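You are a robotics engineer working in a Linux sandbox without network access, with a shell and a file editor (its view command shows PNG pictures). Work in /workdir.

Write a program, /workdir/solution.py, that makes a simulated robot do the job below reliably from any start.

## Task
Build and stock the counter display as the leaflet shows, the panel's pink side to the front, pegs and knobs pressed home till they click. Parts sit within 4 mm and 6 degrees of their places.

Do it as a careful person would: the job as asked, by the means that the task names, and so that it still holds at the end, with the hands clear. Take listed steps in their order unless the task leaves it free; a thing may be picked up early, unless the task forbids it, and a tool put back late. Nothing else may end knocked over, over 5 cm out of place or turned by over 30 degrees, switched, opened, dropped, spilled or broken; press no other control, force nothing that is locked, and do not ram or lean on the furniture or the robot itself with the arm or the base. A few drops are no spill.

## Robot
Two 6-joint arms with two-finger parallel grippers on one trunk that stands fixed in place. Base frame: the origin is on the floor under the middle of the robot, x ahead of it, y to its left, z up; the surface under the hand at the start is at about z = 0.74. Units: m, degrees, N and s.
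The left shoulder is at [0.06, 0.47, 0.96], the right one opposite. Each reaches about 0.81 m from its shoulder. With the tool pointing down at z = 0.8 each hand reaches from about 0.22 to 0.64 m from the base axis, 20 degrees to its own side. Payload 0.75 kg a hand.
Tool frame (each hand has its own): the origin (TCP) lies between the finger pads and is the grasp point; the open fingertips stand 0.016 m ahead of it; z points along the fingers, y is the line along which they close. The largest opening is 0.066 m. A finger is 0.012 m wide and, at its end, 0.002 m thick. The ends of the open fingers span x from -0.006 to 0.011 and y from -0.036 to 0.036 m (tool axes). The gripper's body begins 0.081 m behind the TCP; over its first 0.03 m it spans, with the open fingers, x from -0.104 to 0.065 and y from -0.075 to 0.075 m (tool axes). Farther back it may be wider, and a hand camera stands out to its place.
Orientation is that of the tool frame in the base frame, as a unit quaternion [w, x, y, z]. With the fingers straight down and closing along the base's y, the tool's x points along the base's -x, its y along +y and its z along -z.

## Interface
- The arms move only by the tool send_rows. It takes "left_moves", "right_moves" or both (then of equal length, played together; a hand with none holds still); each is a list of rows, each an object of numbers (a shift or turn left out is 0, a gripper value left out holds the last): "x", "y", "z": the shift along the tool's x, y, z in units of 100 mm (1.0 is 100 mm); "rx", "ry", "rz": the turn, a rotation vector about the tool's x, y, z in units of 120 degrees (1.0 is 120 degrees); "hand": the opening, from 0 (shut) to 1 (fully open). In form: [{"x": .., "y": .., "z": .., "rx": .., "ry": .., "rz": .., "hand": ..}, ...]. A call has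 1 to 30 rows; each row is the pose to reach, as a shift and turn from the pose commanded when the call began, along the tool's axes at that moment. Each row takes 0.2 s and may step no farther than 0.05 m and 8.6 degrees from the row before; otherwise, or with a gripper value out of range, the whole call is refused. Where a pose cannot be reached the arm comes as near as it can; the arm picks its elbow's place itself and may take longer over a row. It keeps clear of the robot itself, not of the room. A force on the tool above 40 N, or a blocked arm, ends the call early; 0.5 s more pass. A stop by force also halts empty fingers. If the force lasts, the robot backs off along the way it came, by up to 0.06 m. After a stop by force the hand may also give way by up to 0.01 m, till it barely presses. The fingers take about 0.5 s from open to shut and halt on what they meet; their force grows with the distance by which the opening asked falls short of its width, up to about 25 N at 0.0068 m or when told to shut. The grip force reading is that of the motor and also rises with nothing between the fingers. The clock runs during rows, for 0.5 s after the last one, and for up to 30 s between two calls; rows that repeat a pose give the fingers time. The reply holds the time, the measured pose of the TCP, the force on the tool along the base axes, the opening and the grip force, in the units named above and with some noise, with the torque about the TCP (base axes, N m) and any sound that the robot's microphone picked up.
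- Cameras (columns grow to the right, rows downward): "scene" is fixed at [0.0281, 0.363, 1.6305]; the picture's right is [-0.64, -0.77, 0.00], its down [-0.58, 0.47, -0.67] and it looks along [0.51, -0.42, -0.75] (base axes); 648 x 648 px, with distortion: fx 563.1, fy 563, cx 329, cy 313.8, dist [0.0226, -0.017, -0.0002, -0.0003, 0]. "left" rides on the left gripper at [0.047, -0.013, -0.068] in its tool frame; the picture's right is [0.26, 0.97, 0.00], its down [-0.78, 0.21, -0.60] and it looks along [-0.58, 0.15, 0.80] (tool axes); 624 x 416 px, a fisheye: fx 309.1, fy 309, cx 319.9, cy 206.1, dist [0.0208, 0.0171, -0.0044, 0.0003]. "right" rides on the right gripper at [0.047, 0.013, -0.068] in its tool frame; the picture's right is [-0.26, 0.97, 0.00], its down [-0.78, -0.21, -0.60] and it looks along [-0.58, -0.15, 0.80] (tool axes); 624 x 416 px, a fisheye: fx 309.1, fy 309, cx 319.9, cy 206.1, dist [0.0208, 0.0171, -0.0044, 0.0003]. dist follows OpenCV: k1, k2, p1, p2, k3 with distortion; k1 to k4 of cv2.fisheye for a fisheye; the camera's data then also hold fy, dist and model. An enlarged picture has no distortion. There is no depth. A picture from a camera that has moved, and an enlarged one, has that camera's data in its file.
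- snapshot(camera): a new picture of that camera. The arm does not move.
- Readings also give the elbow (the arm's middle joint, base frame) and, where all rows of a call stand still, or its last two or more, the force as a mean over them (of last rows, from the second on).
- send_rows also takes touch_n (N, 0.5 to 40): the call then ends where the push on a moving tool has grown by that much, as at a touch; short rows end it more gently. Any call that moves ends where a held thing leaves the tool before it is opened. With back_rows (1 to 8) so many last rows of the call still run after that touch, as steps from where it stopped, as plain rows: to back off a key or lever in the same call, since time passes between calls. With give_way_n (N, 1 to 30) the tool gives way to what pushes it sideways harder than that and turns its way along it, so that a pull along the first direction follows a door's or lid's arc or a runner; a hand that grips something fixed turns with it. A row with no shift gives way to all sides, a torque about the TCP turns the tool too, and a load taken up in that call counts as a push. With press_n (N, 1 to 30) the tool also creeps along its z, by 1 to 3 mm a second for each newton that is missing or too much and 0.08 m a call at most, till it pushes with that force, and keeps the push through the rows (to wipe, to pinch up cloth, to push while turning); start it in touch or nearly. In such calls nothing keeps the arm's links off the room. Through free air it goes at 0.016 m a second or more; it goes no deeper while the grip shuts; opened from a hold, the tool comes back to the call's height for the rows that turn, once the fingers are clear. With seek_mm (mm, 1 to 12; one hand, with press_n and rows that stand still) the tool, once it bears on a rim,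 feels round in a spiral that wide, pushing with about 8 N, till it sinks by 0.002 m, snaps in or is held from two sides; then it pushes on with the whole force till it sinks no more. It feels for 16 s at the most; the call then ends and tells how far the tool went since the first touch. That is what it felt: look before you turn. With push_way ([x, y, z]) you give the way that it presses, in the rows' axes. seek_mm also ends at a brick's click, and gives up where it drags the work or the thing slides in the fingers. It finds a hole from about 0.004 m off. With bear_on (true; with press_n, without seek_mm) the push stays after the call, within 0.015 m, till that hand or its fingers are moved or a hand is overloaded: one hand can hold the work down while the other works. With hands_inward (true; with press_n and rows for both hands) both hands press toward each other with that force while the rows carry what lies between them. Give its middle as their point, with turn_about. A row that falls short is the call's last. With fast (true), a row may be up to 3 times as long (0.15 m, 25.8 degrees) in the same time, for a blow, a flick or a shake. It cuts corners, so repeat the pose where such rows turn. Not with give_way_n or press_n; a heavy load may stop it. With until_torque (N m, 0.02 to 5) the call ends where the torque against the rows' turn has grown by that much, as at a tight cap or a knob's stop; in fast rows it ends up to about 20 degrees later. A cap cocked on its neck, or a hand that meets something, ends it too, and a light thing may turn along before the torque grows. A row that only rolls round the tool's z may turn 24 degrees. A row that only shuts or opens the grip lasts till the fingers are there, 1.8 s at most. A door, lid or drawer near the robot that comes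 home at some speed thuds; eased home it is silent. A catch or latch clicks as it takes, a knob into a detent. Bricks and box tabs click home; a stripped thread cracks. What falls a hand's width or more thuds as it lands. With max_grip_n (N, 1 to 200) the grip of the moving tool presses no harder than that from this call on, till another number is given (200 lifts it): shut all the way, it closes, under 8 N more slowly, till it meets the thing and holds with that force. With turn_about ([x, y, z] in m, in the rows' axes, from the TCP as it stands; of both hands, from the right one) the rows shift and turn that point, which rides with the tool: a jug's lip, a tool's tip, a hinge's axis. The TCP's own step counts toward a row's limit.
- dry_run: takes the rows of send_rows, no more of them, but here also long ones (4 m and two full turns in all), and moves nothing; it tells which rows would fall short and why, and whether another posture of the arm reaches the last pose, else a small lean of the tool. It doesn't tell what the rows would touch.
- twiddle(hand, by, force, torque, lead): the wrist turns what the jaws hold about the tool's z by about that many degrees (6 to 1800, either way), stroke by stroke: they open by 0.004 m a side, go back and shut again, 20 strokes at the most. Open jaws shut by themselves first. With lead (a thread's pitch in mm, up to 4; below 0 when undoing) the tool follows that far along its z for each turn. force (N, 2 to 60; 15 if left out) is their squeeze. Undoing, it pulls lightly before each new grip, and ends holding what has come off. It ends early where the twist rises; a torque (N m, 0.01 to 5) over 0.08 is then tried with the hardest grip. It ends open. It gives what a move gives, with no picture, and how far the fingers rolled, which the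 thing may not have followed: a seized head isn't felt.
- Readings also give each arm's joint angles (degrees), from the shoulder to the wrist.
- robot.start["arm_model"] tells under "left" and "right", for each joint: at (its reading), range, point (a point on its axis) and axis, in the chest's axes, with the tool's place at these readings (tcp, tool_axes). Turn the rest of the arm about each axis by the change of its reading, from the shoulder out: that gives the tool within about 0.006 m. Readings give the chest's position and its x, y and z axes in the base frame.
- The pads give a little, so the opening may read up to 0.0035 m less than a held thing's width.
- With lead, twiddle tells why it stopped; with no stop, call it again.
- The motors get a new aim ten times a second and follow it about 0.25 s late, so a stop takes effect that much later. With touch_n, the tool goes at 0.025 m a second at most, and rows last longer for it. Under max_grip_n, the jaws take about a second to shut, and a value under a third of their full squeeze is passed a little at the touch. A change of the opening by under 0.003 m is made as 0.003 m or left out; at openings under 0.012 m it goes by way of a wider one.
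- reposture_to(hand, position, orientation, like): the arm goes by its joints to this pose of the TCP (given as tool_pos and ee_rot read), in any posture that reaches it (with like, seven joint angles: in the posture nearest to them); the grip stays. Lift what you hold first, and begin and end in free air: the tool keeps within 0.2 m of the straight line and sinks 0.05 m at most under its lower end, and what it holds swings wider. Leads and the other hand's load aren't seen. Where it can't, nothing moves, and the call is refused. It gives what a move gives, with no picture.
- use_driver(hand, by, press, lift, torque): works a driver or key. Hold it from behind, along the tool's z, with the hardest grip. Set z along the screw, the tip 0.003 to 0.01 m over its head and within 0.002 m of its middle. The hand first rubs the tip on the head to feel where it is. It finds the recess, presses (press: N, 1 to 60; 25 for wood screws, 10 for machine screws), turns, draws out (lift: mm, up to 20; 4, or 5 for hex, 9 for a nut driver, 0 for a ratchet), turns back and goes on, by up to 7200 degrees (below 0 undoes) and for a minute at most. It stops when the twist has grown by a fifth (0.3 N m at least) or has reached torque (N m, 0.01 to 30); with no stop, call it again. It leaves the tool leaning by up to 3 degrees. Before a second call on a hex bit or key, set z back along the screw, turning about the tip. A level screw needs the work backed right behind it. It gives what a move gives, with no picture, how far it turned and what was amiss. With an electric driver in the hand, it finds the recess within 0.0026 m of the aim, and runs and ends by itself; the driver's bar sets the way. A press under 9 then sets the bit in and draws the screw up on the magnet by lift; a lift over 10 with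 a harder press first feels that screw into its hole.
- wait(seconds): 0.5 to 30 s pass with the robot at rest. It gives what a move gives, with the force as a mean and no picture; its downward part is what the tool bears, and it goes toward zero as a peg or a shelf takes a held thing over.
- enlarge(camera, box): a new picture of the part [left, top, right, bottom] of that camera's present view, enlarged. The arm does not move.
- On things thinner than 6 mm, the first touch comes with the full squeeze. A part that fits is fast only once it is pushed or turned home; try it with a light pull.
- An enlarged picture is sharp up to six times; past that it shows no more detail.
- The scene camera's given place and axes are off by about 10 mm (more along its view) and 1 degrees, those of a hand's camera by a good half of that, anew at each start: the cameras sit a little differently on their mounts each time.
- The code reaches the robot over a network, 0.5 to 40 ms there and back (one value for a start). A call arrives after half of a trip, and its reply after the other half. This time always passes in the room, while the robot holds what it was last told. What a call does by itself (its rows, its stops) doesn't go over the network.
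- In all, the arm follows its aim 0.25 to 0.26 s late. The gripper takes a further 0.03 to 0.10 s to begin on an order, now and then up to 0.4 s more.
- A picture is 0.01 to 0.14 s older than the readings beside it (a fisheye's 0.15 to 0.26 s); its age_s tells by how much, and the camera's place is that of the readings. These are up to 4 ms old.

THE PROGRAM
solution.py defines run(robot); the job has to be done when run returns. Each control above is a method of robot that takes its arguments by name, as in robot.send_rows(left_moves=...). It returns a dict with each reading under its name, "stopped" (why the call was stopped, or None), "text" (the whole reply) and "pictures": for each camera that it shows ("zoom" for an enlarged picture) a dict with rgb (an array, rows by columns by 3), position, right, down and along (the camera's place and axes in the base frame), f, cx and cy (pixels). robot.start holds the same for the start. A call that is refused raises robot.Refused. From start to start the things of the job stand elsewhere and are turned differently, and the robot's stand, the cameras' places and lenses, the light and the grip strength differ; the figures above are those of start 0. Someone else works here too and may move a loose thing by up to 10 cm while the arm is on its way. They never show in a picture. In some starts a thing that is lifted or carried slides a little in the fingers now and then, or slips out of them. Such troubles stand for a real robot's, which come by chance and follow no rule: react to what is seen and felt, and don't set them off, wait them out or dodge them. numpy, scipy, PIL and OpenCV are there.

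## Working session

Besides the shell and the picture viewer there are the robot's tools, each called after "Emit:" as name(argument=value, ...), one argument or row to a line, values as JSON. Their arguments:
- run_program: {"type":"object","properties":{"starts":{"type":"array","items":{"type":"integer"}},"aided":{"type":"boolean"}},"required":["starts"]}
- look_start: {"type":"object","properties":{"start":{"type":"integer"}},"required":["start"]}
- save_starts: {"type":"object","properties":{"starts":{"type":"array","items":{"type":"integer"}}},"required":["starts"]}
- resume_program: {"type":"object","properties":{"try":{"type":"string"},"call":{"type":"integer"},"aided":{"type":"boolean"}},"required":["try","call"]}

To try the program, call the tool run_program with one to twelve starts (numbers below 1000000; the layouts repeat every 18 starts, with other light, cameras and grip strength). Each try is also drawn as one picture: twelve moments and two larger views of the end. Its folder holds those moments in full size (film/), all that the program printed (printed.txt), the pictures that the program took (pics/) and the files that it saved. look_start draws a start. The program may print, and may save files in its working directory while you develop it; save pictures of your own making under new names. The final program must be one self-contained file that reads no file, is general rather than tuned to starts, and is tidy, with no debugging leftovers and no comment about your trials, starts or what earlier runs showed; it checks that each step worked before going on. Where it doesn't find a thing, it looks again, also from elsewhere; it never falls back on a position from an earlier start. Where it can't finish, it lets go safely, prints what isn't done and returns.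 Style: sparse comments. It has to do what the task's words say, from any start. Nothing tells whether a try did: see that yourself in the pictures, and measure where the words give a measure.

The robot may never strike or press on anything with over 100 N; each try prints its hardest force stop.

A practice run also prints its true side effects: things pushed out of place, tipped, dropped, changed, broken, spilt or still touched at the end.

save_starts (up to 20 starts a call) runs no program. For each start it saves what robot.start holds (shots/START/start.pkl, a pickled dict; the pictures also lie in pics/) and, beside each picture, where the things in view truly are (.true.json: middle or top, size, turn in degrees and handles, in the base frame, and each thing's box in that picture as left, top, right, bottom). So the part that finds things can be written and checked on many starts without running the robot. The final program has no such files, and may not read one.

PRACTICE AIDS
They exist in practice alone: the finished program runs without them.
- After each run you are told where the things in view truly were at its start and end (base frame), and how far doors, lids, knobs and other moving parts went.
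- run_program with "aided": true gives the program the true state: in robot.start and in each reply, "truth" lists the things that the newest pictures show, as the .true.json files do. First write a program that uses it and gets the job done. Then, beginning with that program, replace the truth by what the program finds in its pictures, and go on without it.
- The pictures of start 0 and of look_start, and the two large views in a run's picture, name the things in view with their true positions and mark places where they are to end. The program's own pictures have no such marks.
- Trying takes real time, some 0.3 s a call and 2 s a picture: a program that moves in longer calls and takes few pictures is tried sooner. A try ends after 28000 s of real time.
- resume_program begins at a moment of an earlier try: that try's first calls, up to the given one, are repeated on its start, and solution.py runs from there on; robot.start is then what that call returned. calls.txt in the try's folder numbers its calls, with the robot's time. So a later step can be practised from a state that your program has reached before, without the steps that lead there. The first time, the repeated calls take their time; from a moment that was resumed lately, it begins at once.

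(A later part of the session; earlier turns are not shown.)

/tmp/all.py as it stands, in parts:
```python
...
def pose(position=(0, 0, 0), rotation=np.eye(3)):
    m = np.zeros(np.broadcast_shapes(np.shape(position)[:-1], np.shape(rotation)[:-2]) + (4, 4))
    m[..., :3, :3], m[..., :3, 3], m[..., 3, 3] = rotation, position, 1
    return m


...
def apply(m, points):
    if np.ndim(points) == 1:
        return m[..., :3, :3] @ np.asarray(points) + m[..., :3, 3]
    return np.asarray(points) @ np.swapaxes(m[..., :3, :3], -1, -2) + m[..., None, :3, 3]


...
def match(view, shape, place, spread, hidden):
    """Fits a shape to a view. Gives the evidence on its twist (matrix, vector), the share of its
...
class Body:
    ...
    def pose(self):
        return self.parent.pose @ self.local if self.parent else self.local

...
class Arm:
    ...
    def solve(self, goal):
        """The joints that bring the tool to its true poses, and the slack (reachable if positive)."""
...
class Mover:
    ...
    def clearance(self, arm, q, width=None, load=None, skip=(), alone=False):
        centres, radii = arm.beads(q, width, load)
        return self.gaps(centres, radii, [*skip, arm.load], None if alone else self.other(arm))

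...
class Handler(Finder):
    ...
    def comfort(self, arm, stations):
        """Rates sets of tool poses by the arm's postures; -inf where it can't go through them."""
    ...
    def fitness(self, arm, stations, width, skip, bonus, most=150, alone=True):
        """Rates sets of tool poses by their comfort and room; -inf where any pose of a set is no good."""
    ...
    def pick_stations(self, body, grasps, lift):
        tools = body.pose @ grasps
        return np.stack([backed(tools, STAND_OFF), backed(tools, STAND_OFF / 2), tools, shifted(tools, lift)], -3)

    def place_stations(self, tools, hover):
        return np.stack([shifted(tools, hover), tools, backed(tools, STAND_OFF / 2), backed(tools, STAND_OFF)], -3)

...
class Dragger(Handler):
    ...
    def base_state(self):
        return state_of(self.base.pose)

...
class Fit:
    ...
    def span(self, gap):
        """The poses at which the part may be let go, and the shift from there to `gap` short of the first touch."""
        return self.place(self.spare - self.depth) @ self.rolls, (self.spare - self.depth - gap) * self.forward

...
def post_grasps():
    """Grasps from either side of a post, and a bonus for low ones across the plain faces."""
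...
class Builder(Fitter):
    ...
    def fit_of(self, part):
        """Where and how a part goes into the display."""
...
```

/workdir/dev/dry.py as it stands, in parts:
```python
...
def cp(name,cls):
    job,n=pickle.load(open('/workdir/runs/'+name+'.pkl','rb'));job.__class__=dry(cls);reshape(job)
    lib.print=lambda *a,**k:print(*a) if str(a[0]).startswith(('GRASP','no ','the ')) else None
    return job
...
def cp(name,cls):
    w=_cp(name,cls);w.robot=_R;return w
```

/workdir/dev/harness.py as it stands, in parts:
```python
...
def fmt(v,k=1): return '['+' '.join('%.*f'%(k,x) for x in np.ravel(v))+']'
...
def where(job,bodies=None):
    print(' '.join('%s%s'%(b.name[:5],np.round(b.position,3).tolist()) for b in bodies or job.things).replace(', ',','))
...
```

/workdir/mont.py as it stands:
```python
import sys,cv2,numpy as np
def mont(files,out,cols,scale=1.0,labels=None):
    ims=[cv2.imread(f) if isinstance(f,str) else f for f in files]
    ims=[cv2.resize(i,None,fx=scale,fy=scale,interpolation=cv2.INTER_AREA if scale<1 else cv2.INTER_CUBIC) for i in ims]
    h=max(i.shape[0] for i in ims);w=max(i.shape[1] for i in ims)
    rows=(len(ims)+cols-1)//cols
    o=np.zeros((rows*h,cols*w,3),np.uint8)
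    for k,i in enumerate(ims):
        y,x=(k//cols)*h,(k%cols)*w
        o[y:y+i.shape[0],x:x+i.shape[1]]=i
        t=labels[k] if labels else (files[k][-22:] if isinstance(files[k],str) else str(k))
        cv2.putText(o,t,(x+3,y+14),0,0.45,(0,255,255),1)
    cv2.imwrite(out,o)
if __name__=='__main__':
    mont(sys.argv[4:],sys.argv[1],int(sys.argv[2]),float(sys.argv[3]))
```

```bash
cd /workdir; cat src/10_base.py
```

```text
# ---------------------------------------------------------------- bringing the base within reach

WORK = np.array([0.34, 0.012, -90 * DEG])  # where both arms reach all of the display
DRAG, DRAG_RADIUS = 13.0, 0.094  # the table's friction on the base, and its mean lever
LATTICE = np.array([0.015, 0.015, 7.5 * DEG])
# For tubs and knobs: the opening, the thickness, and the ways to set them down (tilts and height), the better first.
TUB = 0.056, 0.041, (((0,), TUB_HEIGHT), ((-90, 90), 21))
KNOB = 0.042, 0.0275, (((0,), KNOB_FLAT), ((-93, 93), 13.7))


def round_grasps(centre, beyond, most):
    """Grasps across a round thing, leaned from its axis by up to `most` degrees. The fingertips reach
    `beyond` the point of its axis at the height `centre`."""
    azimuth, tilt = grid(np.arange(0, 180, 12) * DEG, np.arange(-most, most + 1, 10) * DEG).T
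    ways = leaning(azimuth, tilt)
    return pinches((centre * Z + beyond * ways) * MM, heading(azimuth + np.pi / 2), ways)


def steepness(body, grasps):
    """A bonus for grasps that come from above, and along a round thing's axis."""
    return -(body.pose @ grasps)[:, 2, 2] - 0.5 * grasps[:, 2, 2] - 1.5


def base_handles():
    """Pinches on the walls of the wells and sockets: a tool pose in the base's frame, the wall's thickness, a toll."""
    walls = [((u, WELL_V, -7.5), Y, 31, (-36, -20, 0, 20, 36), 0) for u in (-37.5, 37.5)]
    walls += [((u, -68.5, -7.5), X, 13, (-36, -20, 0, 20, 36), 0) for u in WELLS[::2]]
    walls += [((u, SOCKET_V, -4.5), Y, 15.3, (-18, 18), 4) for u in (-157.4, 157.4)]
    for point, along, width, tilts, toll in walls:
        for tilt in np.array(tilts) * DEG:
            for grasp in pinches((np.array([point]) - along * point[2] * np.sin(tilt) * (0.5 if toll else 1)) * MM,
                                 np.cross(along, Z), along * np.sin(tilt) - Z * np.cos(tilt)):
                yield grasp, width * MM, toll + 3 * (1 - np.cos(tilt))


def base_pose(state):
    return pose(state * [1, 1, 0] + (TABLE + BASE_HEIGHT * MM) * Z, spin(2, state[..., 2]))


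def state_of(place):
    return np.r_[place[:2, 3], bearing(place[:3, 0])]


def drag_wrench(move, lever):
    """The force and the torque at a handle, `lever` away from the middle, for a move (x, y, yaw) of the base."""
    scale = DRAG / norm(move * [1, 1, DRAG_RADIUS])[..., None]
    force = scale * move * [1, 1, 0]
    return force, scale * move * [0, 0, DRAG_RADIUS ** 2] - np.cross(lever * [1, 1, 0], force)


@contextlib.contextmanager
def hidden(bodies):
    """Leaves the bodies out of what is known of the room for a while."""
    for body in bodies:
        body.known = False
    try:
        yield
    finally:
        for body in bodies:
            body.known = True


class Dragger(Handler):
    """Clears the way, and slides and turns the base to where it can be built on."""

    base_brought = False

    def base_state(self):
        return state_of(self.base.pose)

    def mounted(self):
        return [body for body in self.things if body.rides_on(self.base)]

    def base_lattice(self):
        """The cells, states and room of the free places for the base; the first is where it stands."""
        cells = grid(np.arange(-26, 12), np.arange(-16, 17), np.arange(48))
        cells = cells[np.argsort(cells.any(1), kind="stable")]
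        states = self.base_state() + cells * LATTICE
        inside = (abs(states[:, :2] - (0.5, -0.05)) < (0.2, 0.16)).all(1) | (abs(cells[:, :2]) < 2).all(1)
        cells, states = cells[inside], states[inside]
        rim = np.array([(u, v, -30) for u, v in grid(np.linspace(-165, 165, 23), np.linspace(-75, 75, 11))
                        if abs(u) == 165 or abs(v) == 75]) * MM
        flat = grid(MAP_X, MAP_Y, [TABLE + 0.004])[:, None]
        chart = self.gaps(flat, 0.0, [self.base, *self.tubs, *self.knobs, *self.mounted()], floor=-1).reshape(len(MAP_X), -1)
        room = []
        for some in np.array_split(states, 40):
            at = ((apply(base_pose(some), rim)[..., :2] - (MAP_X[0], MAP_Y[0])) / CELL).astype(np.float32)
            room += list(cv2.remap(chart.astype(np.float32), at[..., 1], at[..., 0], cv2.INTER_LINEAR).min(1))
        free = np.array(room) > min(0.012, room[0] - 0.002)
        return cells[free], states[free], np.array(room)[free]

    def base_way(self, pinch_torque):
        """The cheapest chain of strokes (arm, grasp, wall, states) that brings the base to its place."""
        cells, states, room = self.base_lattice()
        moves = np.array([m for m in grid(*[(-1, 0, 1)] * 3) if m.any()])
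        lengths = norm(moves * [1, 1, 0.8]).astype(np.float32)
        index = np.full((60, 60, 48), len(cells))
        index[tuple(cells.T)] = np.arange(len(cells))
        after = np.array([index[tuple(((cells + m) % index.shape).T)] for m in moves])
        options, tolls, torques = [], [], []
        others = [body for body in self.things + self.fixtures if body not in self.mounted()]
        for arm, (grasp, wall, toll) in itertools.product(self.arms, base_handles()):
            hand = arm.hand_beads(wall + 0.013)
            near = apply(self.base.pose @ np.array([grasp, backed(grasp, STAND_OFF)]), hand[:, :3])
            if arm.load or self.gaps(near, hand[:, 3], others, floor=-1).min() < 0.008:
                continue
            tools = base_pose(states) @ grasp
            fits = (arm.solve(tools)[1] > 0.1) & (apply(tools, arm.palm[-8:, :3])[..., 0].min(1) > PLATFORM_X + 0.01)
            fits[fits] = arm.solve(backed(tools[fits], STAND_OFF))[1] > 0.04
            if fits.any():
                lever = spin(2, states[0, 2] + np.arange(48) * LATTICE[2]) @ grasp[:3, 3]
                torque = abs(drag_wrench(moves[:, None] * LATTICE, lever)[1][..., 2])
                options.append((arm, grasp, wall))
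                torques.append(np.where(torque < pinch_torque, 2 * torque, np.inf))
                tolls.append(np.where(fits, 1 + 0.02 / np.clip(room, 0.003, 0.05) + toll, np.inf))
        if not options:
            return None
        tolls, torques = np.array(tolls, np.float32), np.array(torques, np.float32)
        away = norm(np.column_stack([states[:, :2] - WORK[:2], wrap(states[:, 2] - WORK[2])]) / LATTICE)
        barred = np.column_stack([np.where(np.isinf(tolls), tolls, 0), np.full(len(options), np.inf, np.float32)])
        left = barred + np.r_[np.where(away < 1.8, 8 * away, np.inf), 0].astype(np.float32)
        for _ in range(150):
            before = left.copy()
            for m, length in enumerate(lengths):
                onward = length * (tolls + torques[:, m, cells[:, 2]]) + left[:, after[m]]
                np.minimum(left[:, :-1], onward, out=left[:, :-1])
            np.minimum(left, left.min(0) + barred + 18, out=left)
            if (before == left).all():
                break
        strokes, node = [], 0
        while np.isfinite(left[:, node].min()):
            k = left[:, node].argmin()
            way = [states[node]]
            while True:
                onward = lengths * (tolls[k, node] + torques[k, :, cells[node, 2]]) + left[k, after[:, node]]
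                if onward.min() > left[k, node] + 1e-3:
                    break
                way.append(way[-1] + moves[onward.argmin()] * LATTICE)
                node = after[onward.argmin(), node]
            if away[node] < 1.8 and left[:, node].min() > 8 * away[node] - 1e-3:
                goal = np.r_[WORK[:2], way[-1][2] + wrap(WORK[2] - way[-1][2])]
                return strokes + [(*options[k], np.array(way[:max(1, len(way) - 1)] + [goal]))]
            strokes.append((*options[k], np.array(way)))

    def free_places(self, body, swept):
        """Some places on the table near a loose part that are free, and out of the way."""
        places = grid(np.arange(0.26, 0.47, 0.02), np.arange(-0.54, 0.39, 0.02), [TABLE + 0.004])
        room = np.minimum(self.gaps(places[:, None], 0.0, [body], most=0.07, floor=-1), swept(places) - 0.01)
        places = places[room > min(0.06, room.max() - 0.01)]
        before_pegs = np.array([apply(peg.pose, -0.13 * Z) for peg in self.pegs])
        places = places[np.argsort(norm(places - body.position) + 0.3 * (cdist(places, before_pegs).min(1) < 0.07))[:48:6]]
        return places - 0.004 * Z

    def set_aside(self, body, swept=lambda places: 1.0, choose=None):
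        """Stands a tub or a knob at a free place or, failing that, lays it there on its side."""
        tub, choose = body in self.tubs, choose or self.choose_with_room
        opening, thickness, rests = TUB if tub else KNOB
        self.orient(body)
        grasps = round_grasps(-18, 0, 50 if body.pose[2, 2] > 0.9 else 160) if tub else round_grasps(-1.5, 4, 160)
        unrolled = pose(rotation=spin(2, np.pi / 2 - bearing(grasps[:, :3, 1]))) @ grasps
        for tilts, height in rests:
            targets = np.array([pose(place + height * MM * Z, spin(2, yaw) @ spin(1, tilt * DEG))
                                for place in self.free_places(body, swept) for yaw in np.arange(0, 360, 30) * DEG for tilt in tilts])
            with contextlib.suppress(NoHold):
                arm, grasp, k = choose(body, grasps, steepness(body, grasps), opening, 0.045 * Z, targets, 0.04 * Z, unrolled)
                self.approach(arm, body, grasp, opening, variances(2.5, 0), 0.04)
                self.clasp(arm, body, grasp, thickness)
                self.lift(arm, 0.045 * Z)
                targets = targets @ unrolled[k] @ inv(grasp)
                return self.set_down(arm, self.best_target(arm, targets, 0.04 * Z, -2 * norm(targets[:, :3, 3] - body.position)))
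        raise NoHold(f"no way to move the {body.name}")

    def lay_down(self, arm):
        """Puts the load on the table or, if it can't lie there, back where it was taken from."""
        part, rests = arm.load, []
        if part.kind in LYING:
            rolls = range(0, 360, 30) if part.kind in ("peg", "tub") else LYING[part.kind][4]
            rests = [lying(part.kind, roll) for roll in rolls]
        if part.kind in ("tub", "knob"):
            rests += [pose((TUB_HEIGHT if part.kind == "tub" else KNOB_FLAT) * MM * Z)]
        if part.kind == "knob":
            rests += [pose(13.7 * MM * Z, spin(1, 93 * DEG) @ spin(2, roll * DEG)) for roll in range(0, 360, 30)]
        targets = np.array([pose(place, spin(2, yaw)) @ rest for place in self.free_places(part, lambda places: 1.0)
                            for yaw in np.arange(0, 360, 30) * DEG for rest in rests] + [part.origin])
        room = self.gaps(apply(targets, part.beads[:, :3]), 0.0, [part], floor=-1)
        bonus = np.r_[np.where(room > 0.015, targets[:, 2, 2], -np.inf)[:-1], -9]
        self.set_down(arm, self.best_target(arm, targets, 0.04 * Z, bonus))
        part.lost = True

    def loose_parts(self):
        return [body for body in self.tubs + self.knobs if body.known and not body.parent]

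    def choose_with_room(self, part, grasps, bonus, opening, lift, *rest):
        """Chooses a grasp, and first moves loose parts aside if they leave none."""
        with contextlib.suppress(NoHold):
            return self.choose(part, grasps, bonus, opening, lift, *rest)
        loose = [body for body in self.loose_parts() if body is not part]
        with hidden(loose):
            arm, grasp, _ = self.choose(part, grasps, bonus, opening, lift, *rest)
        centres, radii = arm.beads(arm.solve(self.pick_stations(part, grasp, lift))[0], opening)

        def swept(points):
            return np.min([cdist(points + 0.02 * Z, station) - radii for station in centres], (0, 2))

        for body in loose:
            if swept(body.position[None] - 0.03 * Z)[0] < 0.035:
                self.set_aside(body, swept, self.choose)
        return self.choose(part, grasps, bonus, opening, lift, *rest)

    def stroke(self, arm, grasp, wall, states):
        """Pinches a wall of the base and leads the base through the states, as long as it follows."""
        self.approach(arm, self.base, grasp, wall + 0.013, level(2, 1))
        self.clasp(arm, self.base, grasp, wall + 0.002)
        self.base.attach(None)
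        arm.load, aimed = None, states[0]
        states[1:-1] = (states[:-2] + 2 * states[1:-1] + states[2:]) / 4
        for leg in np.array_split(states[1:], int(np.ceil((len(states) - 1) / 3))) + [states[-1:]] * 2:
            now = self.base_state()
            now[2] = aimed[2] + wrap(now[2] - aimed[2])
            slid = state_of(inv(base_pose(now)) @ arm.tool.pose @ inv(grasp))
            if abs(slid[2]) > 14 * DEG or arm.width < 0.6 * wall or norm((now - states[-1]) / LATTICE) < 0.4:
                break
            held, way = standing(*slid[:2], 0, slid[2]) @ grasp, np.vstack([now, leg])
            way = np.array([np.interp(np.arange(0, len(leg) + 0.1, 0.5), range(len(way)), column) for column in way.T]).T
            places, aimed = base_pose(way[1:]), leg[-1]
            wrench = np.hstack(drag_wrench(np.diff(way, axis=0), (places @ held - places)[:, :3, 3])) - [0, 0, 1.5, 0, 0, 0]
            went = self.follow(arm, arm.solve(places @ held)[0], wrench)
            place = base_pose(state_of(arm.tool.pose @ inv(held)))
            self.base.put(place, level(2.5, 7, 0.3, 0.5), about=pose(apply(place @ grasp, TIP)))
            seen = self.sight(arm.camera, self.base) > 0.5
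            print("LEG", went, seen, np.round((self.base_state() - aimed)[:2] / MM), round(wrap(self.base_state() - aimed)[2] / DEG, 1), np.round(slid / [MM, MM, DEG], 1), arm.width, arm.wrench[:3])
            if not (went and seen):
                break
        self.relax(arm)
        self.release(arm)
        self.base.loosen(level(2, 2))
        if self.sight(arm.camera, self.base) < 0.5:
            raise Lost(self.base)

    def base_placed(self, leniency=1):
        miss = self.base_state() - WORK
        return norm(miss[:2]) < 0.013 * leniency and abs(wrap(miss[2])) < 4 * DEG * leniency

    def bring_base(self):
        for _ in range(20):
            if self.base_placed():
                self.base_brought = True
                return
            strokes = self.base_way(0.4) or self.base_way(0.9)
            if not strokes:
                break
            places = base_pose(np.vstack([stroke[-1] for stroke in strokes]))

            def swept(points):
                return self.base.shape.distance(apply(inv(places), points)).min(0)

            in_way = [body for body in self.loose_parts() if swept(body.position[None] - 0.01 * Z)[0] < 0.045]
            if in_way:
                self.set_aside(in_way[RNG.integers(len(in_way))], swept)
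            else:
                self.stroke(*strokes[0])
        raise NoHold("no way to bring the base within reach")
```

```bash
cd /workdir; ls runs/070_start53/ov | sed -n '38,52p' | tr '\n' ' '; python3 mont.py v/a.png 3 0.75 runs/070_start53/ov/0217* runs/070_start53/ov/0218* runs/070_start53/ov/0221* runs/070_start53/ov/0225* runs/070_start53/ov/0228* runs/070_start53/ov/0229*
```

```text
0206_037_l.jpg 0208_038_l.jpg 0217_039_r.jpg 0218_040_l.jpg 0221_041_r.jpg 0222_042_l.jpg 0225_043_r.jpg 0227_044_r.jpg 0228_045_r.jpg 0229_046_l.jpg 0231_047_r.jpg 0232_048_r.jpg 0233_049_l.jpg 0235_050_r.jpg 0236_051_r.jpg 
```

View /workdir/v/a.png

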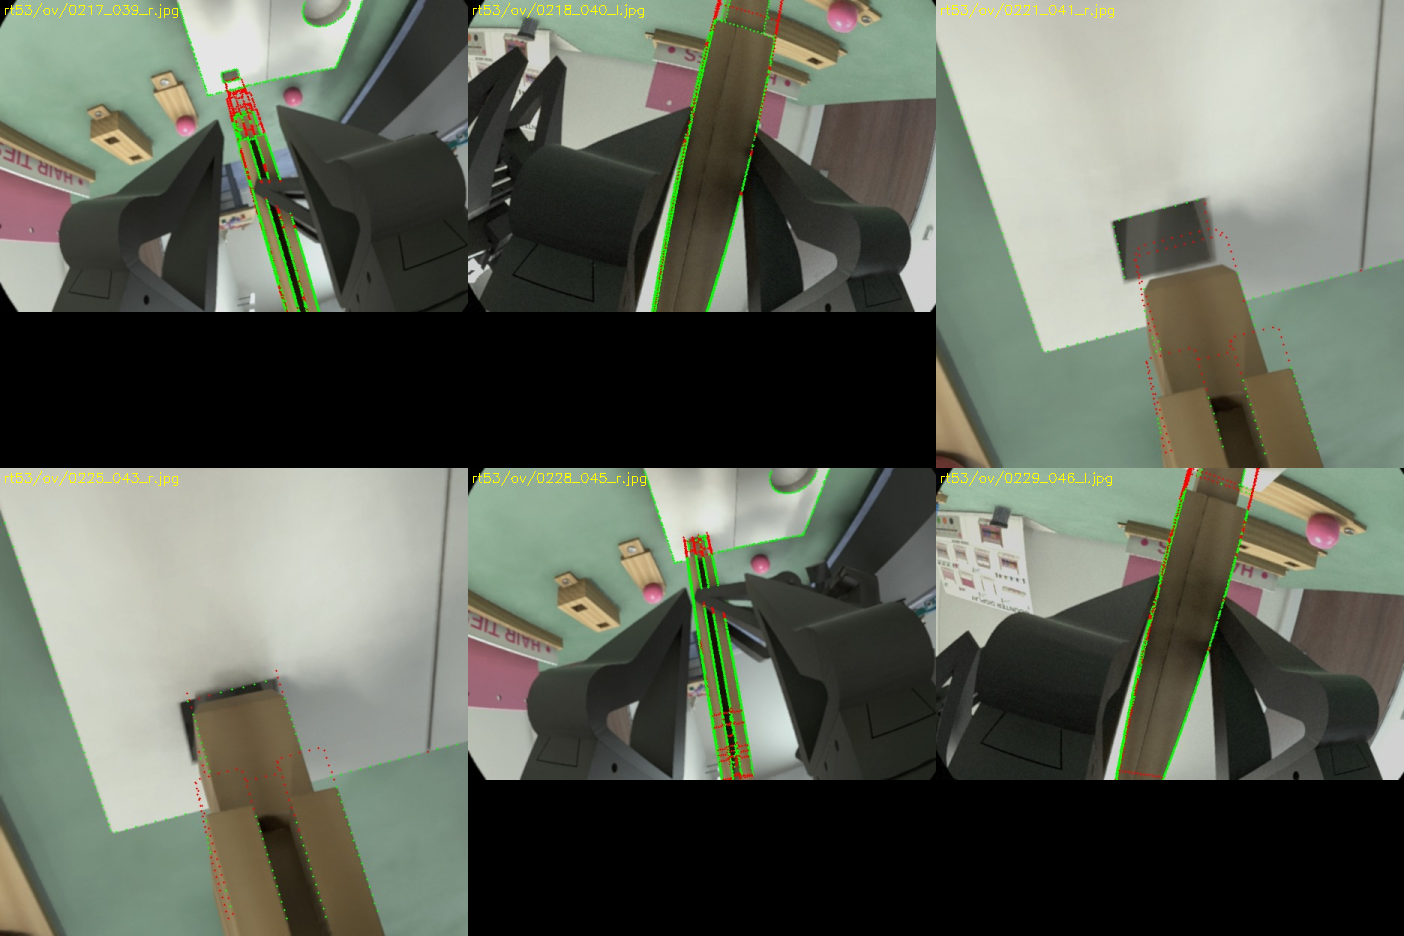

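```bash
cd /workdir; sed -n '/^class Sight/,$p' src/03_vision.py; grep -n "def review" -A14 src/08_finding.py; ./lg 070_start53 | sed -n '/STEP rightpost/,/CHECKPOINT rightpost/p' | grep "see\|did not" | cut -c1-100
```

```text
class Sight:
    """The edges of a shape that a view should show, if the shape lies at `place` before the camera."""

    def __init__(self, view, shape, place, hidden, most=420):
        self.view, self.shape = view, shape
        eye = inv(place)[:3, 3]
        marks, groups = shape.outline(eye)
        to_eye = unit(eye - marks[:, 0])
        facing = (marks[:, 2:] * to_eye[:, None]).sum(-1) > 0
        pixels = view.project(apply(place, marks[:, 0]))
        keep = np.flatnonzero(facing.any(1) & view.shows(pixels) & (norm(np.cross(marks[:, 1], to_eye)) > 0.15))
        step = 3.0
        while True:
            cells = np.column_stack([groups[keep], pixels[keep] // step])
            keep = keep[np.unique(cells, axis=0, return_index=True)[1]]
            if len(keep) <= 1.5 * most:
                break
            step *= 1.5
        lifted = marks[keep, 0] + 4e-4 * unit(marks[keep, 2] + marks[keep, 3])
        covered = hidden(apply(place, lifted))
        for solid in shape.solids:
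            covered |= solid.blocks(lifted, eye)
        keep = keep[~covered]
        self.marks, self.groups, self.border = marks[keep], groups[keep], ~facing[keep].all(1)
        self.index = keep
        self.move(place)

    def move(self, place):
        """Pixels, outward normals and how the pixels follow a twist of the shape."""
        point, tangent, first, second = self.marks.transpose(1, 0, 2)
        self.pixels = self.view.project(apply(place, point))
        slope = np.stack([self.view.project(apply(place, point + 1e-5 * e)) - self.pixels for e in np.eye(3)], -1) / 1e-5
        self.along = unit((slope @ tangent[..., None])[..., 0])
        self.normals = self.along[:, ::-1] * [1, -1]
        outward = (slope @ (first + second)[..., None])[..., 0]
        self.normals *= np.where((outward * self.normals).sum(1) < 0, -1, 1)[:, None]
        self.follow = np.concatenate([slope, np.cross(point[:, None], slope)], -1)
        self.across = (self.normals[:, None] @ self.follow)[:, 0]

    def search(self, spread, by_colour):
        """The twist, of those that `spread` allows, that best lays the edges on the picture."""
        values, vectors = np.linalg.eigh(spread)
        root = vectors * np.sqrt(np.maximum(values, 1e-14))
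        some = RNG.permutation(len(self.pixels))[:170]
        follow, across = self.follow[some] @ root, self.across[some] @ root
        nx, ny = self.normals[some].T
        weights = np.array([0 * nx, -nx * self.border[some], -ny * self.border[some]], np.float32).T
        squares = np.array([nx * nx, 2 * nx * ny, ny * ny], np.float32).T
        scatter = 1.3 * np.sqrt((across ** 2).sum(1).mean())
        if scatter < 1.5:
            return np.zeros(6)
        guesses = np.vstack([np.zeros(6), 1.3 * RNG.normal(size=(1400, 6))])
        level = int(np.clip(np.log2(max(scatter, 1) / 2.2), 0, 5))
        low = np.maximum(self.pixels.min(0) - 4 * scatter - 8, 0).astype(int)
        high = (self.pixels.max(0) + 4 * scatter + 8).astype(int)
        shiny = self.shape.shiny
        pyramid = list(self.view.layers(self.shape.colour, shiny, level, np.s_[low[1]:high[1], low[0]:high[0]]))
        for level in [level] + [k for k in range(level, -1, -1) for _ in range(2)]:
            layers = pyramid[level]
            moved = (guesses @ follow.reshape(-1, 6).T).reshape(len(guesses), -1, 2)
            at = np.rint((self.pixels[some] - low + moved) / 2 ** level).astype(int)
            got = layers[np.clip(at[..., 1], 0, layers.shape[0] - 1), np.clip(at[..., 0], 0, layers.shape[1] - 1)]
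            sharp = np.maximum((got[..., 3:] * squares).sum(-1), 0)
            sharp *= sharp / (got[..., 3] + got[..., 5] + 1e-6)
            score = by_colour * (level > 1 or not shiny) * np.clip((got[..., :3] * weights).sum(-1), -0.3, 0.8) \
                + np.maximum(0.3 + 0.7 * got[..., 0], shiny) * np.sqrt(sharp) / (np.sqrt(sharp) + 0.07)
            best = guesses[np.argsort(0.003 * (guesses ** 2).sum(1) - score.mean(1))[:24]]
            blur = np.linalg.inv(np.eye(6) * 3 + across.T @ across / len(some) * 6 / (1.1 * 2 ** level) ** 2)
            noise = RNG.multivariate_normal(np.zeros(6), blur + 0.15 * np.cov(best.T), 600, method="eigh")
            guesses = np.vstack([best, best[RNG.integers(0, 24, 600)] + noise])
        return root @ best[0]

    def measure(self, reach):
        """For each mark, how far the nearest clear edge lies along its normal, and how clear it is."""
        steps = np.arange(-reach - 1.5, reach + 1.6, 0.5)
        line = self.pixels[:, None] + steps[:, None] * self.normals[:, None]
        colour = np.mean([self.view.sample(self.view.rgb, line + k * self.along[:, None]) for k in (-1.5, 0, 1.5)], 0)
        change = colour[:, 4:] - colour[:, :-4]
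        abrupt = 2 * (unit(change) * (change - cv2.GaussianBlur(change, (0, 1), 4.0))).sum(-1).clip(0)
        contrast = (abrupt if self.shape.shiny else norm(change)) / (0.25 + colour.mean((1, 2)))[:, None]
        peak = (contrast[:, 1:-1] >= contrast[:, :-2]) & (contrast[:, 1:-1] > contrast[:, 2:])
        steps = steps[3:-3]
        pick = np.argmax(peak * np.sqrt(contrast[:, 1:-1]) * np.exp(-0.5 * (steps / reach) ** 2), axis=1)
        rows = np.arange(len(pick))
        a, b, c = (contrast[rows, pick + k] for k in range(3))
        found = steps[pick] + 0.25 * np.clip((c - a) / (2 * b - a - c + 1e-9), -1, 1)
        sides = self.pixels[:, None] + (found[:, None] + [-4, -2, 2])[..., None] * self.normals[:, None]
        own = self.view.sample(self.view.like(self.shape.colour), sides)
        own = np.maximum(own[:, :2].max(1), own[:, 2] * ~self.border).clip(0.7 * self.shape.shiny)
        return found, peak[rows, pick] * np.clip((b - 0.035) / 0.09, 0, 1) * (0.25 + 0.75 * own)


def match(view, shape, place, spread, hidden):
    """Fits a shape to a view. Gives the evidence on its twist (matrix, vector), the share of its
    edges that the picture bears out, and their number."""
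    sight, best = Sight(view, shape, place, hidden), None
    for by_colour in (0.7, 0.0) * (1 + shape.shiny) if len(sight.pixels) >= 12 else ():
        found = polish(view, shape, place, spread, hidden, sight.search(spread, by_colour))
        if found and (not best or found[2] > best[2] + 0.05 * (not shape.shiny)):
            best = found
        if not best or not 0.3 < best[2] < 0.75 + 0.1 * shape.shiny:
            break
    return best


def polish(view, shape, place, spread, hidden, twist):
    sight = Sight(view, shape, place @ nudge(twist), hidden)
    if len(sight.pixels) < 12:
        return None
    _, group, counts = np.unique(sight.groups, return_inverse=True, return_counts=True)
    variance = (0.35 ** 2 + (0.1 * MM * norm(sight.across[:, :3])) ** 2) * (1 + counts[group] / 4)
    halo = 0.0  # bright things look a little larger
    for reach, scale in ((4, 2.0), (3, 1.2), (2, 0.8), (2, 0.6)):
        found, clear = sight.measure(reach)
        rows = np.column_stack([sight.across, sight.border])
        wanted = found + sight.across @ twist
        for _ in range(3):
            miss = wanted - rows @ np.r_[twist, halo]
            weight = clear / (1 + (miss / scale) ** 2) ** 1.5 / variance
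            h, g = rows.T @ (rows * weight[:, None]), rows.T @ (weight * wanted)
            h[6, 6] += 1 / 0.3 ** 2
            info, pull = h[:6, :6] - np.outer(h[6, :6], h[6, :6]) / h[6, 6], g[:6] - h[6, :6] * g[6] / h[6, 6]
            twist = spread @ np.linalg.solve(np.eye(6) + info @ spread, pull)
            halo = (g[6] - h[6, :6] @ twist) / h[6, 6]
        sight.move(place @ nudge(twist))
    good = np.minimum(2 * clear, 1) * (abs(miss) < 1.2)
    sight.good = good
    return info, pull, good.mean(), good.sum(), twist, sight

57:    def review(self, body, shots, least=0.5):
58-        """Fits a body to earlier shots. Returns how many edge points bear it out, and what share they are."""
59-        now, good, total = Shot(None, None, self.arms).stance, 0.0, 1e-6
60-        for shot in shots:
61-            self.recall(shot.stance)
62-            found = self.study(shot, body, least)
63-            if found:
64-                good, total = good + found[1] * (found[0] >= least), total + found[1] / max(found[0], 0.05)
65-        self.recall(now)
66-        return good, good / total
67-
68-    def identify(self, bodies, guesses, cov, shots, least=0.5):
69-        """Keeps the guess at the bodies' poses that the shots bear out best, if any is good enough."""
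70-        before = self.belief.save()
71-        best = (0.0, before)
   see 0155_026_l post 0.92 322 [-3.0 -0.2 0.9][0.4 0.7 -3.0]
   see 0158_027_l post 0.59 214 [0.8 0.0 0.2][0.1 -0.0 -0.2]
the post did not come up
   see 0176_028_l post 0.86 302 [1.6 -0.6 1.0][0.6 1.4 -2.4]
   see 0178_029_l post 0.65 238 [0.3 -0.0 0.2][0.4 0.3 -0.5]
   see 0187_030_r base 0.86 287 [0.4 0.1 0.6][0.0 -0.1 -0.2]
   see 0187_030_r post 0.83 89 [-3.7 2.0 -9.9][-0.7 -1.9 -0.8]
   see 0188_031_l post 0.95 317 [3.2 -0.7 -1.3][0.3 -0.1 0.3]
   see 0187_030_r post 0.82 86 [-4.3 2.2 -10.0][-0.8 -2.1 -1.8]
   see 0188_031_l post 0.94 320 [4.0 -0.9 -1.2][0.4 0.4 1.3]
   see 0187_030_r post 0.80 84 [3.1 -0.2 -1.5][-0.3 -0.9 -1.4]
   see 0188_031_l post 0.95 313 [-3.2 0.7 0.2][-0.1 -0.9 1.0]
   see 0187_030_r post 0.75 88 [4.8 -0.7 8.2][-0.2 -0.6 -0.9]
   see 0188_031_l post 0.94 312 [-4.7 1.1 0.4][-0.2 -1.1 0.5]
   see 0187_030_r post 0.63 72 [-0.9 -1.0 12.0][-0.5 -4.9 0.5]
   see 0188_031_l post 0.94 324 [1.5 1.2 5.1][0.1 3.2 -0.7]
   see 0187_030_r post 0.62 65 [-5.1 0.2 17.2][-1.3 -8.1 0.3]
   see 0188_031_l post 0.69 222 [3.4 0.7 6.6][0.1 4.2 -0.4]
   see 0187_030_r post 0.23 22 [-17.8 1.6 9.3][-2.3 -20.2 2.6]
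   see 0188_031_l post 0.61 232 [2.3 0.1 4.2][0.2 0.7 -0.2]
   see 0191_032_r base 0.79 81 [0.1 0.2 0.4][0.1 -0.1 -0.0]
   see 0191_032_r post 0.80 104 [0.7 -0.9 -0.2][0.1 0.2 -0.1]
   see 0192_033_l base 0.77 9 [0.6 -0.3 0.1][-0.0 -0.1 -0.1]
   see 0192_033_l post 0.94 123 [-0.2 -0.1 -0.6][0.2 -0.3 0.0]
  > seen post aside [1.9 -1.5 0.0] gaps [6.6] sd [0.29 0.31 0.34] tilt [0.1 0.5 0.2]
   see 0196_034_r base 0.79 77 [-0.0 0.1 0.1][0.0 -0.0 -0.0]
   see 0196_034_r post 0.95 101 [-0.5 -0.3 0.3][0.2 -0.7 0.0]
  > seen post aside [0.0 0.7 -0.0] gaps [-4.3] sd [0.36 0.79 0.43] tilt [0.2 -0.4 0.1]
   see 0198_035_r base 0.62 80 [0.0 0.0 0.0][-0.0 -0.0 -0.0]
   see 0198_035_r post 0.99 127 [-0.3 -0.7 -0.1][0.3 -0.4 -0.1]
  > seen post aside [0.5 1.1 -0.0] gaps [-25.3] sd [0.40 1.14 0.87] tilt [0.2 -0.4 0.1]
   see 0202_036_r base 0.85 260 [-0.0 -0.2 -0.3][-0.0 0.0 -0.0]
   see 0202_036_r post 0.73 80 [0.1 -0.1 -0.0][-0.1 -0.1 -0.2]
```

```bash
cd /workdir; cat src/04_belief.py; cat dev/dry.py; cat dev/t11.py
```

```text
# ---------------------------------------------------------------- what is believed

class Belief:
    """One Gaussian over small corrections to every uncertain pose and joint."""

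    def __init__(self, size=216):
        self.cov = np.zeros((size, size))
        self.members = []

    def enrol(self, member, count):
        first = self.members[-1].slot.stop if self.members else 0
        self.members.append(member)
        return slice(first, first + count)

    def reset(self, slot, cov):
        self.cov[slot], self.cov[:, slot] = 0, 0
        self.cov[slot, slot] = cov

    def rewrite(self, slot, rows):
        self.cov[slot] = rows @ self.cov
        self.cov[:, slot] = self.cov @ rows.T

    def learn(self, rows, info, pull, floor):
        shared = self.cov @ rows.T
        gain = shared @ np.linalg.inv(np.eye(len(rows)) + info @ (rows @ shared + floor))
        self.cov -= gain @ info @ shared.T
        self.cov = (self.cov + self.cov.T) / 2
        step = gain @ pull
        for member in self.members:
            member.correct(step[member.slot])

    def save(self):
        return self.cov.copy(), [(member, dict(vars(member))) for member in self.members]

    def restore(self, saved):
        self.cov = saved[0].copy()
        for member, state in saved[1]:
            vars(member).update(state)


class Body:
    """An uncertain pose, given in the room or in another body."""

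    def __init__(self, belief, name, shape=None):
        self.belief, self.name, self.kind, self.shape = belief, name, name.split()[-1], shape
        self.slot = belief.enrol(self, 6)
        self.parent, self.local, self.known = None, np.eye(4), False
        self.origin, self.lost = None, True  # where it was first found, and whether it has to be looked for
        self.beads = shape.beads() if shape else None

    @property
    def pose(self):
        return self.parent.pose @ self.local if self.parent else self.local

    @property
    def position(self):
        return self.pose[:3, 3]

    def rides_on(self, other):
        return self.parent is other or isinstance(self.parent, Body) and self.parent.rides_on(other)

    def correct(self, step):
        if step.any():
            self.local = self.local @ nudge(step)

    def slope(self):
        """How this body's twist in the room follows the belief's corrections."""
        rows = self.parent.slope() if self.parent else np.zeros((6, len(self.belief.cov)))
        rows[:, self.slot] += adjoint(self.pose)
        return rows

    def slope_from(self, other):
        return adjoint(inv(self.pose)) @ (self.slope() - (other.slope() if other else 0))

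    def put(self, place, cov, parent=None, about=None):
        """Starts afresh at a pose in the room; cov is given in the frame `about`."""
        self.parent, self.known = parent, True
        self.local = inv(parent.pose) @ place if parent else place
        self.belief.reset(self.slot, 0)
        self.loosen(cov, about)

    def loosen(self, cov, about=None):
        carry = np.eye(6) if about is None else adjoint(inv(self.pose) @ about)
        self.belief.cov[self.slot, self.slot] += carry @ cov @ carry.T

    def attach(self, parent):
        place = self.pose
        self.belief.rewrite(self.slot, self.slope_from(parent))
        self.parent, self.local = parent, inv(parent.pose) @ place if parent else place

    def doubt(self, other, point=(0, 0, 0)):
        """The covariance of a point of this body against another body, in the room's axes."""
        rows = self.pose[:3, :3] @ (adjoint(inv(pose(point))) @ self.slope_from(other))[:3]
        return rows @ self.belief.cov @ rows.T
from d9 import *
from harness import fmt,twist,reshape,where
import traceback,lib
def dry(cls):
    class Dry(cls):
        rows=0;calls=0;pics=0;worst=9
        def send(s,arm,commands,hand=None,**o):
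            s.calls+=1;s.rows+=len(commands)
            if hand is not None: arm.width=hand if hand>0 else getattr(s,'_thick',.01)
            return True
        def follow(s,arm,path,*a,**k):
            cls.follow(s,arm,path,*a,**k);arm.drift*=0;arm.joints=np.array(path[-1]);arm.command=arm.flange(arm.rest(arm.joints));return True
        def ease(s,arm,goal,*a,**k): arm.joints=arm.solve(goal)[0];s.calls+=1;return True
        def press(s,*a): return True
        def resume(s,arm): arm.calls=0
        def settle(s,arm,goal,*a,**k): arm.joints=arm.solve(goal)[0];return True
        def shoot(s,camera,target=None,radius=None): s.pics+=1;return Shot(None,camera,s.arms)
        def study(s,shot,body,least=.5): return .9,100
        def clasp(s,arm,body,grasp,thickness,*a,**k): s._thick=thickness;return cls.clasp(s,arm,body,grasp,thickness,*a,**k)
    return Dry
def dry_world(k,cls):
    w=world(k,dry(cls));reshape(w);lib.print=lambda *a,**k:None
    for a in w.arms: a.joints=a.solve(aim((0.27,0.45*a.sign,1.07),0,5*DEG))[0]
    return w
def cp(name,cls):
    job,n=pickle.load(open('/workdir/runs/'+name+'.pkl','rb'));job.__class__=dry(cls);reshape(job)
    lib.print=lambda *a,**k:print(*a) if str(a[0]).startswith(('GRASP','no ','the ')) else None
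    return job
class _R:
    class Refused(Exception): pass
_dw,_cp=dry_world,cp
def dry_world(k,cls):
    w=_dw(k,cls);w.robot=_R;return w
def cp(name,cls):
    w=_cp(name,cls);w.robot=_R;return w
from dry import *
import dry as D
def go(k,work=None,verbose=False):
    if work is not None: lib.WORK[:2]=work
    w=dry_world(k,Builder);T=truth(k)
    for parts in (w.posts,w.pegs,w.knobs): parts.sort(key=lambda p:-p.position[1])
    for b in w.knobs:
        t=min((t for t in T if 'knob' in t['name']),key=lambda t:norm(t['centre']-b.position)) if k!=16 else None
        if t: b.local=pose(t['centre'],spin(2,(t['yaw']-90)*DEG)@spin(1,t['tilt']*DEG))
    def orient(knob):
        if knob in w.knobs: knob.shape=knob_shape()
    w.orient=orient
    out=[]
    def pr(*a):
        if a[0] in('GRASP','GRASP brace'): out.append('%s:%s'%(str(a[1])[:6] if a[0]=='GRASP' else 'brace',a[-1]))
        elif a[0]=='  > braced': out.append('J3=%s'%a[-1].split()[2])
        elif isinstance(a[0],Exception): out.append('!!'+str(a[0]))
    lib.print=pr
    def stroke(arm,grasp,wall,states): w.base.local=base_pose(states[-1]);out.append('stroke')
    w.stroke=stroke
    def draw_out(arm,foot,most): arm.joints=arm.solve(shifted(arm.tool.pose,(-.01,0,.05)))[0]
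    w.draw_out=draw_out
    old=w.leave
    def leave(arm,fit,*a,**k): out.append('@%s%d'%(arm.side[0],arm.joints[2]/DEG));old(arm,fit,*a,**k)
    w.leave=leave
    def sd(arm,target):
        b=arm.load;Builder.set_down(w,arm,target);b.local=target
    w.set_down=sd
    def press(arm,fit,*a): arm.joints=arm.solve(fit.tool(-fit.depth))[0];return True
    w.press=press
    for name,f,*a in w.steps()[1:]:
        t0=time.time();out.append('| '+name.split()[0][:5])
        try: w.persist(f,*a)
        except Trouble as e:
            out.append('FAILED');import copy;c=copy.copy(w);c.__dict__={k:v for k,v in vars(w).items() if not callable(v)};c.__class__=Builder;c.robot=None;pickle.dump((c,0),open('/workdir/runs/dryfail%d.pkl'%k,'wb'));break
    print(k,work,' '.join(out),flush=True)
if __name__=='__main__':
    lib.TRIES=2
    for a in sys.argv[1:]:
        k,*wk=a.split(',');go(int(k),[float(v) for v in wk] or None)
```

```bash
cd /workdir; cat > /tmp/sh.py <<'E'
import glob,re,numpy as np,collections
S=collections.defaultdict(list)
for f in sorted(glob.glob('/workdir/runs/06[78]*/log.txt')+glob.glob('/workdir/runs/070*/log.txt')):
    buf=[];step=''
    for l in open(f):
        if l.startswith('STEP'): step=l.split()[1]
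        if l.startswith('   see'): buf.append(l)
        elif l.startswith('  > seen'):
            name=l.split(' aside')[0][9:]
            cam=None
            for b in buf:
                m=re.match(r'   see (\d+)_\d+_(.) (.*?) (\d\.\d\d) (\d+)',b)
                if m:
                    cam=cam or m[2]
                    if m[3]==name: S[name.split()[-1],m[2]==cam].append((float(m[4]),int(m[5]),f.split('/')[3],step,m[1]))
            buf=[]
        else: buf=[]
for k,v in sorted(S.items()):
    s=np.array([x[0] for x in v]);print(k,len(s),np.percentile(s,[1,5,10,25,50,90]).round(2),'n',np.percentile([x[1] for x in v],[5,50]))
    if k[1]: print('    ',[x for x in sorted(v)[:7]])
E
python3 /tmp/sh.py | cut -c1-420
```

```text
('card', True) 310 [0.52 0.66 0.72 0.78 0.83 0.9 ] n [ 22. 136.]
     [(0.44, 85, '070_start64', 'redcard', '0699'), (0.48, 47, '068_start45', 'yellowcard', '1102'), (0.5, 9, '070_start51', 'redcard', '0647'), (0.52, 106, '070_start60', 'redcard', '0637'), (0.54, 79, '070_start64', 'redcard', '0703'), (0.58, 114, '070_start64', 'redcard', '0705'), (0.59, 124, '068_start45', 'purplecard', '1170')]
('header', True) 91 [0.4  0.46 0.51 0.72 0.89 1.  ] n [12. 31.]
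     [(0.38, 28, '067_start21', 'header', '0670'), (0.4, 10, '070_start59', 'header', '0771'), (0.41, 10, '070_start59', 'header', '0761'), (0.41, 33, '068_start49', 'header', '0861'), (0.43, 29, '067_start21', 'header', '0663'), (0.49, 12, '070_start59', 'header', '0782'), (0.49, 21, '067_start30', 'header', '0676')]
('knob', True) 124 [0.43 0.5  0.54 0.6  0.74 0.88] n [42.15 65.  ]
     [(0.42, 38, '068_start36', 'rightknob', '0847'), (0.42, 41, '067_start21', 'rightknob', '0751'), (0.47, 43, '068_start36', 'leftknob', '0809'), (0.48, 40, '068_start37', 'rightknob', '0875'), (0.49, 38, '068_start37', 'rightknob', '0883'), (0.49, 41, '070_start62', 'leftknob', '0870'), (0.5, 41, '070_start64', 'rightknob', '1188')]
('panel', True) 131 [0.5  0.71 0.73 0.84 0.93 1.  ] n [23.5 53. ]
     [(0.49, 36, '067_start28', 'panel', '0283'), (0.5, 16, '068_start50', 'panel', '0270'), (0.5, 17, '070_start51', 'panel', '0321'), (0.68, 64, '070_start51', 'panel', '0363'), (0.7, 44, '070_start51', 'panel', '0366'), (0.7, 66, '070_start62', 'panel', '0341'), (0.71, 22, '068_start37', 'panel', '0273')]
('peg', True) 247 [0.61 0.76 0.82 0.85 0.88 0.95] n [ 49. 134.]
     [(0.52, 20, '068_start45', 'peg4', '1005'), (0.53, 13, '067_start28', 'peg4', '0487'), (0.6, 26, '068_start45', 'peg3', '0927'), (0.62, 79, '068_start37', 'peg4', '0493'), (0.62, 83, '067_start28', 'peg3', '0435'), (0.67, 119, '070_start61', 'peg1', '0322'), (0.67, 123, '067_start28', 'peg1', '0309')]
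('post', True) 281 [0.62 0.7  0.75 0.81 0.9  0.98] n [ 79. 122.]
     [(0.46, 68, '070_start53', 'leftpost', '0225'), (0.48, 94, '067_start26', 'leftpost', '0168'), (0.56, 86, '070_start66', 'leftpost', '0324'), (0.63, 109, '070_start56', 'leftpost', '0301'), (0.63, 116, '067_start26', 'leftpost', '0186'), (0.64, 94, '068_start45', 'leftpost', '0324'), (0.66, 86, '068_start45', 'leftpost', '0331')]
('tub', True) 213 [0.43 0.49 0.55 0.66 0.74 0.85] n [30. 63.]
     [(0.39, 34, '068_start40', 'blacktub', '0888'), (0.43, 21, '067_start30', 'greentub', '0854'), (0.43, 30, '068_start50', 'blacktub', '0869'), (0.44, 28, '070_start60', 'greentub', '0944'), (0.44, 31, '068_start50', 'blacktub', '0877'), (0.45, 33, '068_start50', 'blacktub', '0875'), (0.46, 29, '070_start51', 'orangetub', '0930')]
```

```bash
cd /workdir; ./l 070_start52 150 | grep "GRASP\|STEP\|^no\|^the"; ./l 070_start54 150 | grep "GRASP\|STEP\|^no\|^the" | head -24; cat > dev/v1.py <<'E'
from dry import *
w=cp('070_start52/makingready',Builder)
where(w);print([(b.name,np.round(b.position,3)) for b in w.fixtures]);print(fmt(w.base_state()/[MM,MM,DEG]))
for a in w.arms: print(a.side,fmt(a.errors[:12]/DEG),fmt(a.errors[12:]/MM))
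post=w.posts[1];fit=w.fit_of(post);g,b=post_grasps()
print(fmt(post.pose[:3,:3],2))
picks=w.pick_stations(post,g,.07*Z);T,hover=fit.span(.054)
for arm in w.arms:
    c=w.comfort(arm,picks);st=w.place_stations(T[0]@g,hover);c2=w.comfort(arm,st)
    f=w.fitness(arm,picks,.038,[post],b,2000);f2=w.fitness(arm,st,.038,[post],b,2000)
    print(arm.side,*[np.isfinite(x).sum() for x in (c,c2,c+c2,f,f2,f+f2,f+c2,c+f2)])
    for k in np.flatnonzero(np.isfinite(c+c2)):
        print(fmt(apply(g[k],TIP)/MM),fmt(g[k][:3,2],2),fmt(g[k][:3,0],2),fmt([c[k],c2[k]],2),fmt(w.clearance(arm,arm.solve(picks[k])[0],.038,None,[post],True)/MM,0),fmt(w.clearance(arm,arm.solve(st[k])[0],.038,None,[post],True)/MM,0))
E
./py v1.py | head -60
```

```text
STEP findingtheparts t=0.0 04:35:06
STEP placingthebase t=94.4 04:37:59
GRASP black tub left [0.0 0.0 -18.0] z [0.17 -0.04 -0.98] x [0.96 -0.20 0.17] 0.75
GRASP orange tub right [0.0 0.0 -18.0] z [-0.02 0.17 -0.98] x [-0.10 0.98 0.17] 0.69
GRASP knob left [0.0 0.0 -5.5] z [0.00 0.00 -1.00] x [0.31 0.95 0.00] 0.01
STEP makingready t=312.1 04:44:10
GRASP black tub left [0.0 0.0 -18.0] z [-0.31 0.14 -0.94] x [0.86 -0.38 -0.34] 0.5
GRASP orange tub right [0.0 0.0 -18.0] z [-0.17 -0.30 -0.94] x [0.47 0.81 -0.34] 0.38
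GRASP green tub right [0.0 0.0 -18.0] z [0.31 -0.14 -0.94] x [-0.86 0.38 -0.34] 0.5
GRASP knob left [0.0 0.0 -5.5] z [0.00 0.00 -1.00] x [-0.81 -0.59 0.00] 0.32
GRASP knob left [-2.1 -2.3 -4.1] z [-0.51 -0.57 -0.64] x [0.43 0.48 -0.77] -1.05
STEP rightpost t=373.2 04:47:53
no way to hold the post
no way to hold the post
no way to hold the post
no way to hold the post
no way to hold the post
STEP findingtheparts t=0.0 04:35:03
STEP placingthebase t=92.7 04:38:07
GRASP black tub left [0.0 0.0 -18.0] z [0.16 -0.07 -0.98] x [0.90 -0.40 0.17] 0.37
GRASP knob left [2.5 -0.5 -4.6] z [0.63 -0.13 -0.77] x [0.75 -0.16 0.64] -1.86
GRASP green tub right [0.0 0.0 -18.0] z [0.00 0.00 -1.00] x [0.81 -0.59 0.00] 0.78
STEP makingready t=318.6 04:45:38
GRASP black tub left [0.0 0.0 -18.0] z [-0.31 0.14 -0.94] x [0.86 -0.38 -0.34] 0.43
GRASP orange tub right [0.0 0.0 -18.0] z [0.28 -0.20 -0.94] x [-0.76 0.55 -0.34] 0.47
GRASP green tub right [0.0 0.0 -18.0] z [0.23 0.25 -0.94] x [0.63 0.70 0.34] 0.45
GRASP knob left [2.5 1.8 -4.1] z [0.62 0.45 -0.64] x [-0.52 -0.38 -0.77] -0.8
STEP rightpost t=382.3 04:49:13
GRASP post left [0.9 0.0 -90.0] z [-0.94 0.00 -0.34] x [-0.34 0.00 0.94] 0.79
STEP leftpost t=479.1 04:50:44
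GRASP post left [3.9 7.0 -150.0] z [0.00 0.87 -0.50] x [0.00 -0.50 -0.87] 0.65
STEP panel t=544.8 04:51:55
GRASP panel left [-3.1 3.3 -8.1] z [0.48 0.59 -0.65] x [-0.81 0.00 -0.59] -11.47
STEP peg1 t=636.9 04:53:24
GRASP peg right [0.0 -3.0 -22.9] z [0.00 -0.98 0.17] x [0.00 0.17 0.98] 0.08
GRASP brace [-93.0 5.7 -31.0] [0.70 -0.59 -0.40] -0.05
STEP peg2 t=727.9 04:55:01
GRASP peg right [0.0 -3.0 -22.9] z [0.00 -0.98 0.17] x [0.00 0.17 0.98] -0.26
GRASP brace [-31.0 5.9 -31.0] [0.66 -0.50 -0.56] 0.14
STEP peg3 t=835.6 04:56:47
GRASP peg right [0.0 -3.0 -22.9] z [0.00 -0.98 0.17] x [0.00 -0.17 -0.98] -0.23
base[0.339,0.012,0.774] panel[0.748,0.245,0.877] heade[0.7,0.245,0.795] post[0.557,0.326,0.956] post[0.555,0.254,0.956] peg[0.49,-0.422,0.76] peg[0.49,-0.377,0.761] peg[0.49,-0.331,0.761] peg[0.49,-0.285,0.761] red c[0.628,-0.396,0.812] yello[0.568,-0.313,0.811] blue [0.628,-0.312,0.813] purpl[0.568,-0.396,0.812] knob[0.3,0.261,0.755] knob[0.45,0.378,0.756] black[0.381,0.281,0.782] orang[0.28,-0.24,0.782] green[0.348,-0.301,0.782]
[('sheet rack', array([0.726, 0.245, 0.74 ])), ('post rack', array([0.56 , 0.292, 0.74 ])), ('card rack', array([ 0.598, -0.354,  0.74 ])), ('peg rack', array([ 0.468, -0.356,  0.74 ])), ('leaflet', array([ 0.696, -0.422,  0.74 ])), ('knob rack', array([0.464, 0.265, 0.74 ]))]
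[338.7 12.2 -87.0]
left [-0.5 0.1 0.0 2.4 -0.5 2.2 0.0 -0.0 -0.3 1.0 -5.7 1.1] [3.6 0.5 1.6]
right [-0.2 0.0 0.1 1.7 -1.6 2.0 0.0 -0.2 0.3 2.8 3.0 0.0] [-2.4 -0.7 0.7]
[0.97 -0.26 -0.00 0.26 0.97 0.00 0.00 -0.00 1.00]
left 266 62 0 156 59 0 0 0
right 0 313 0 0 308 0 0 0
```

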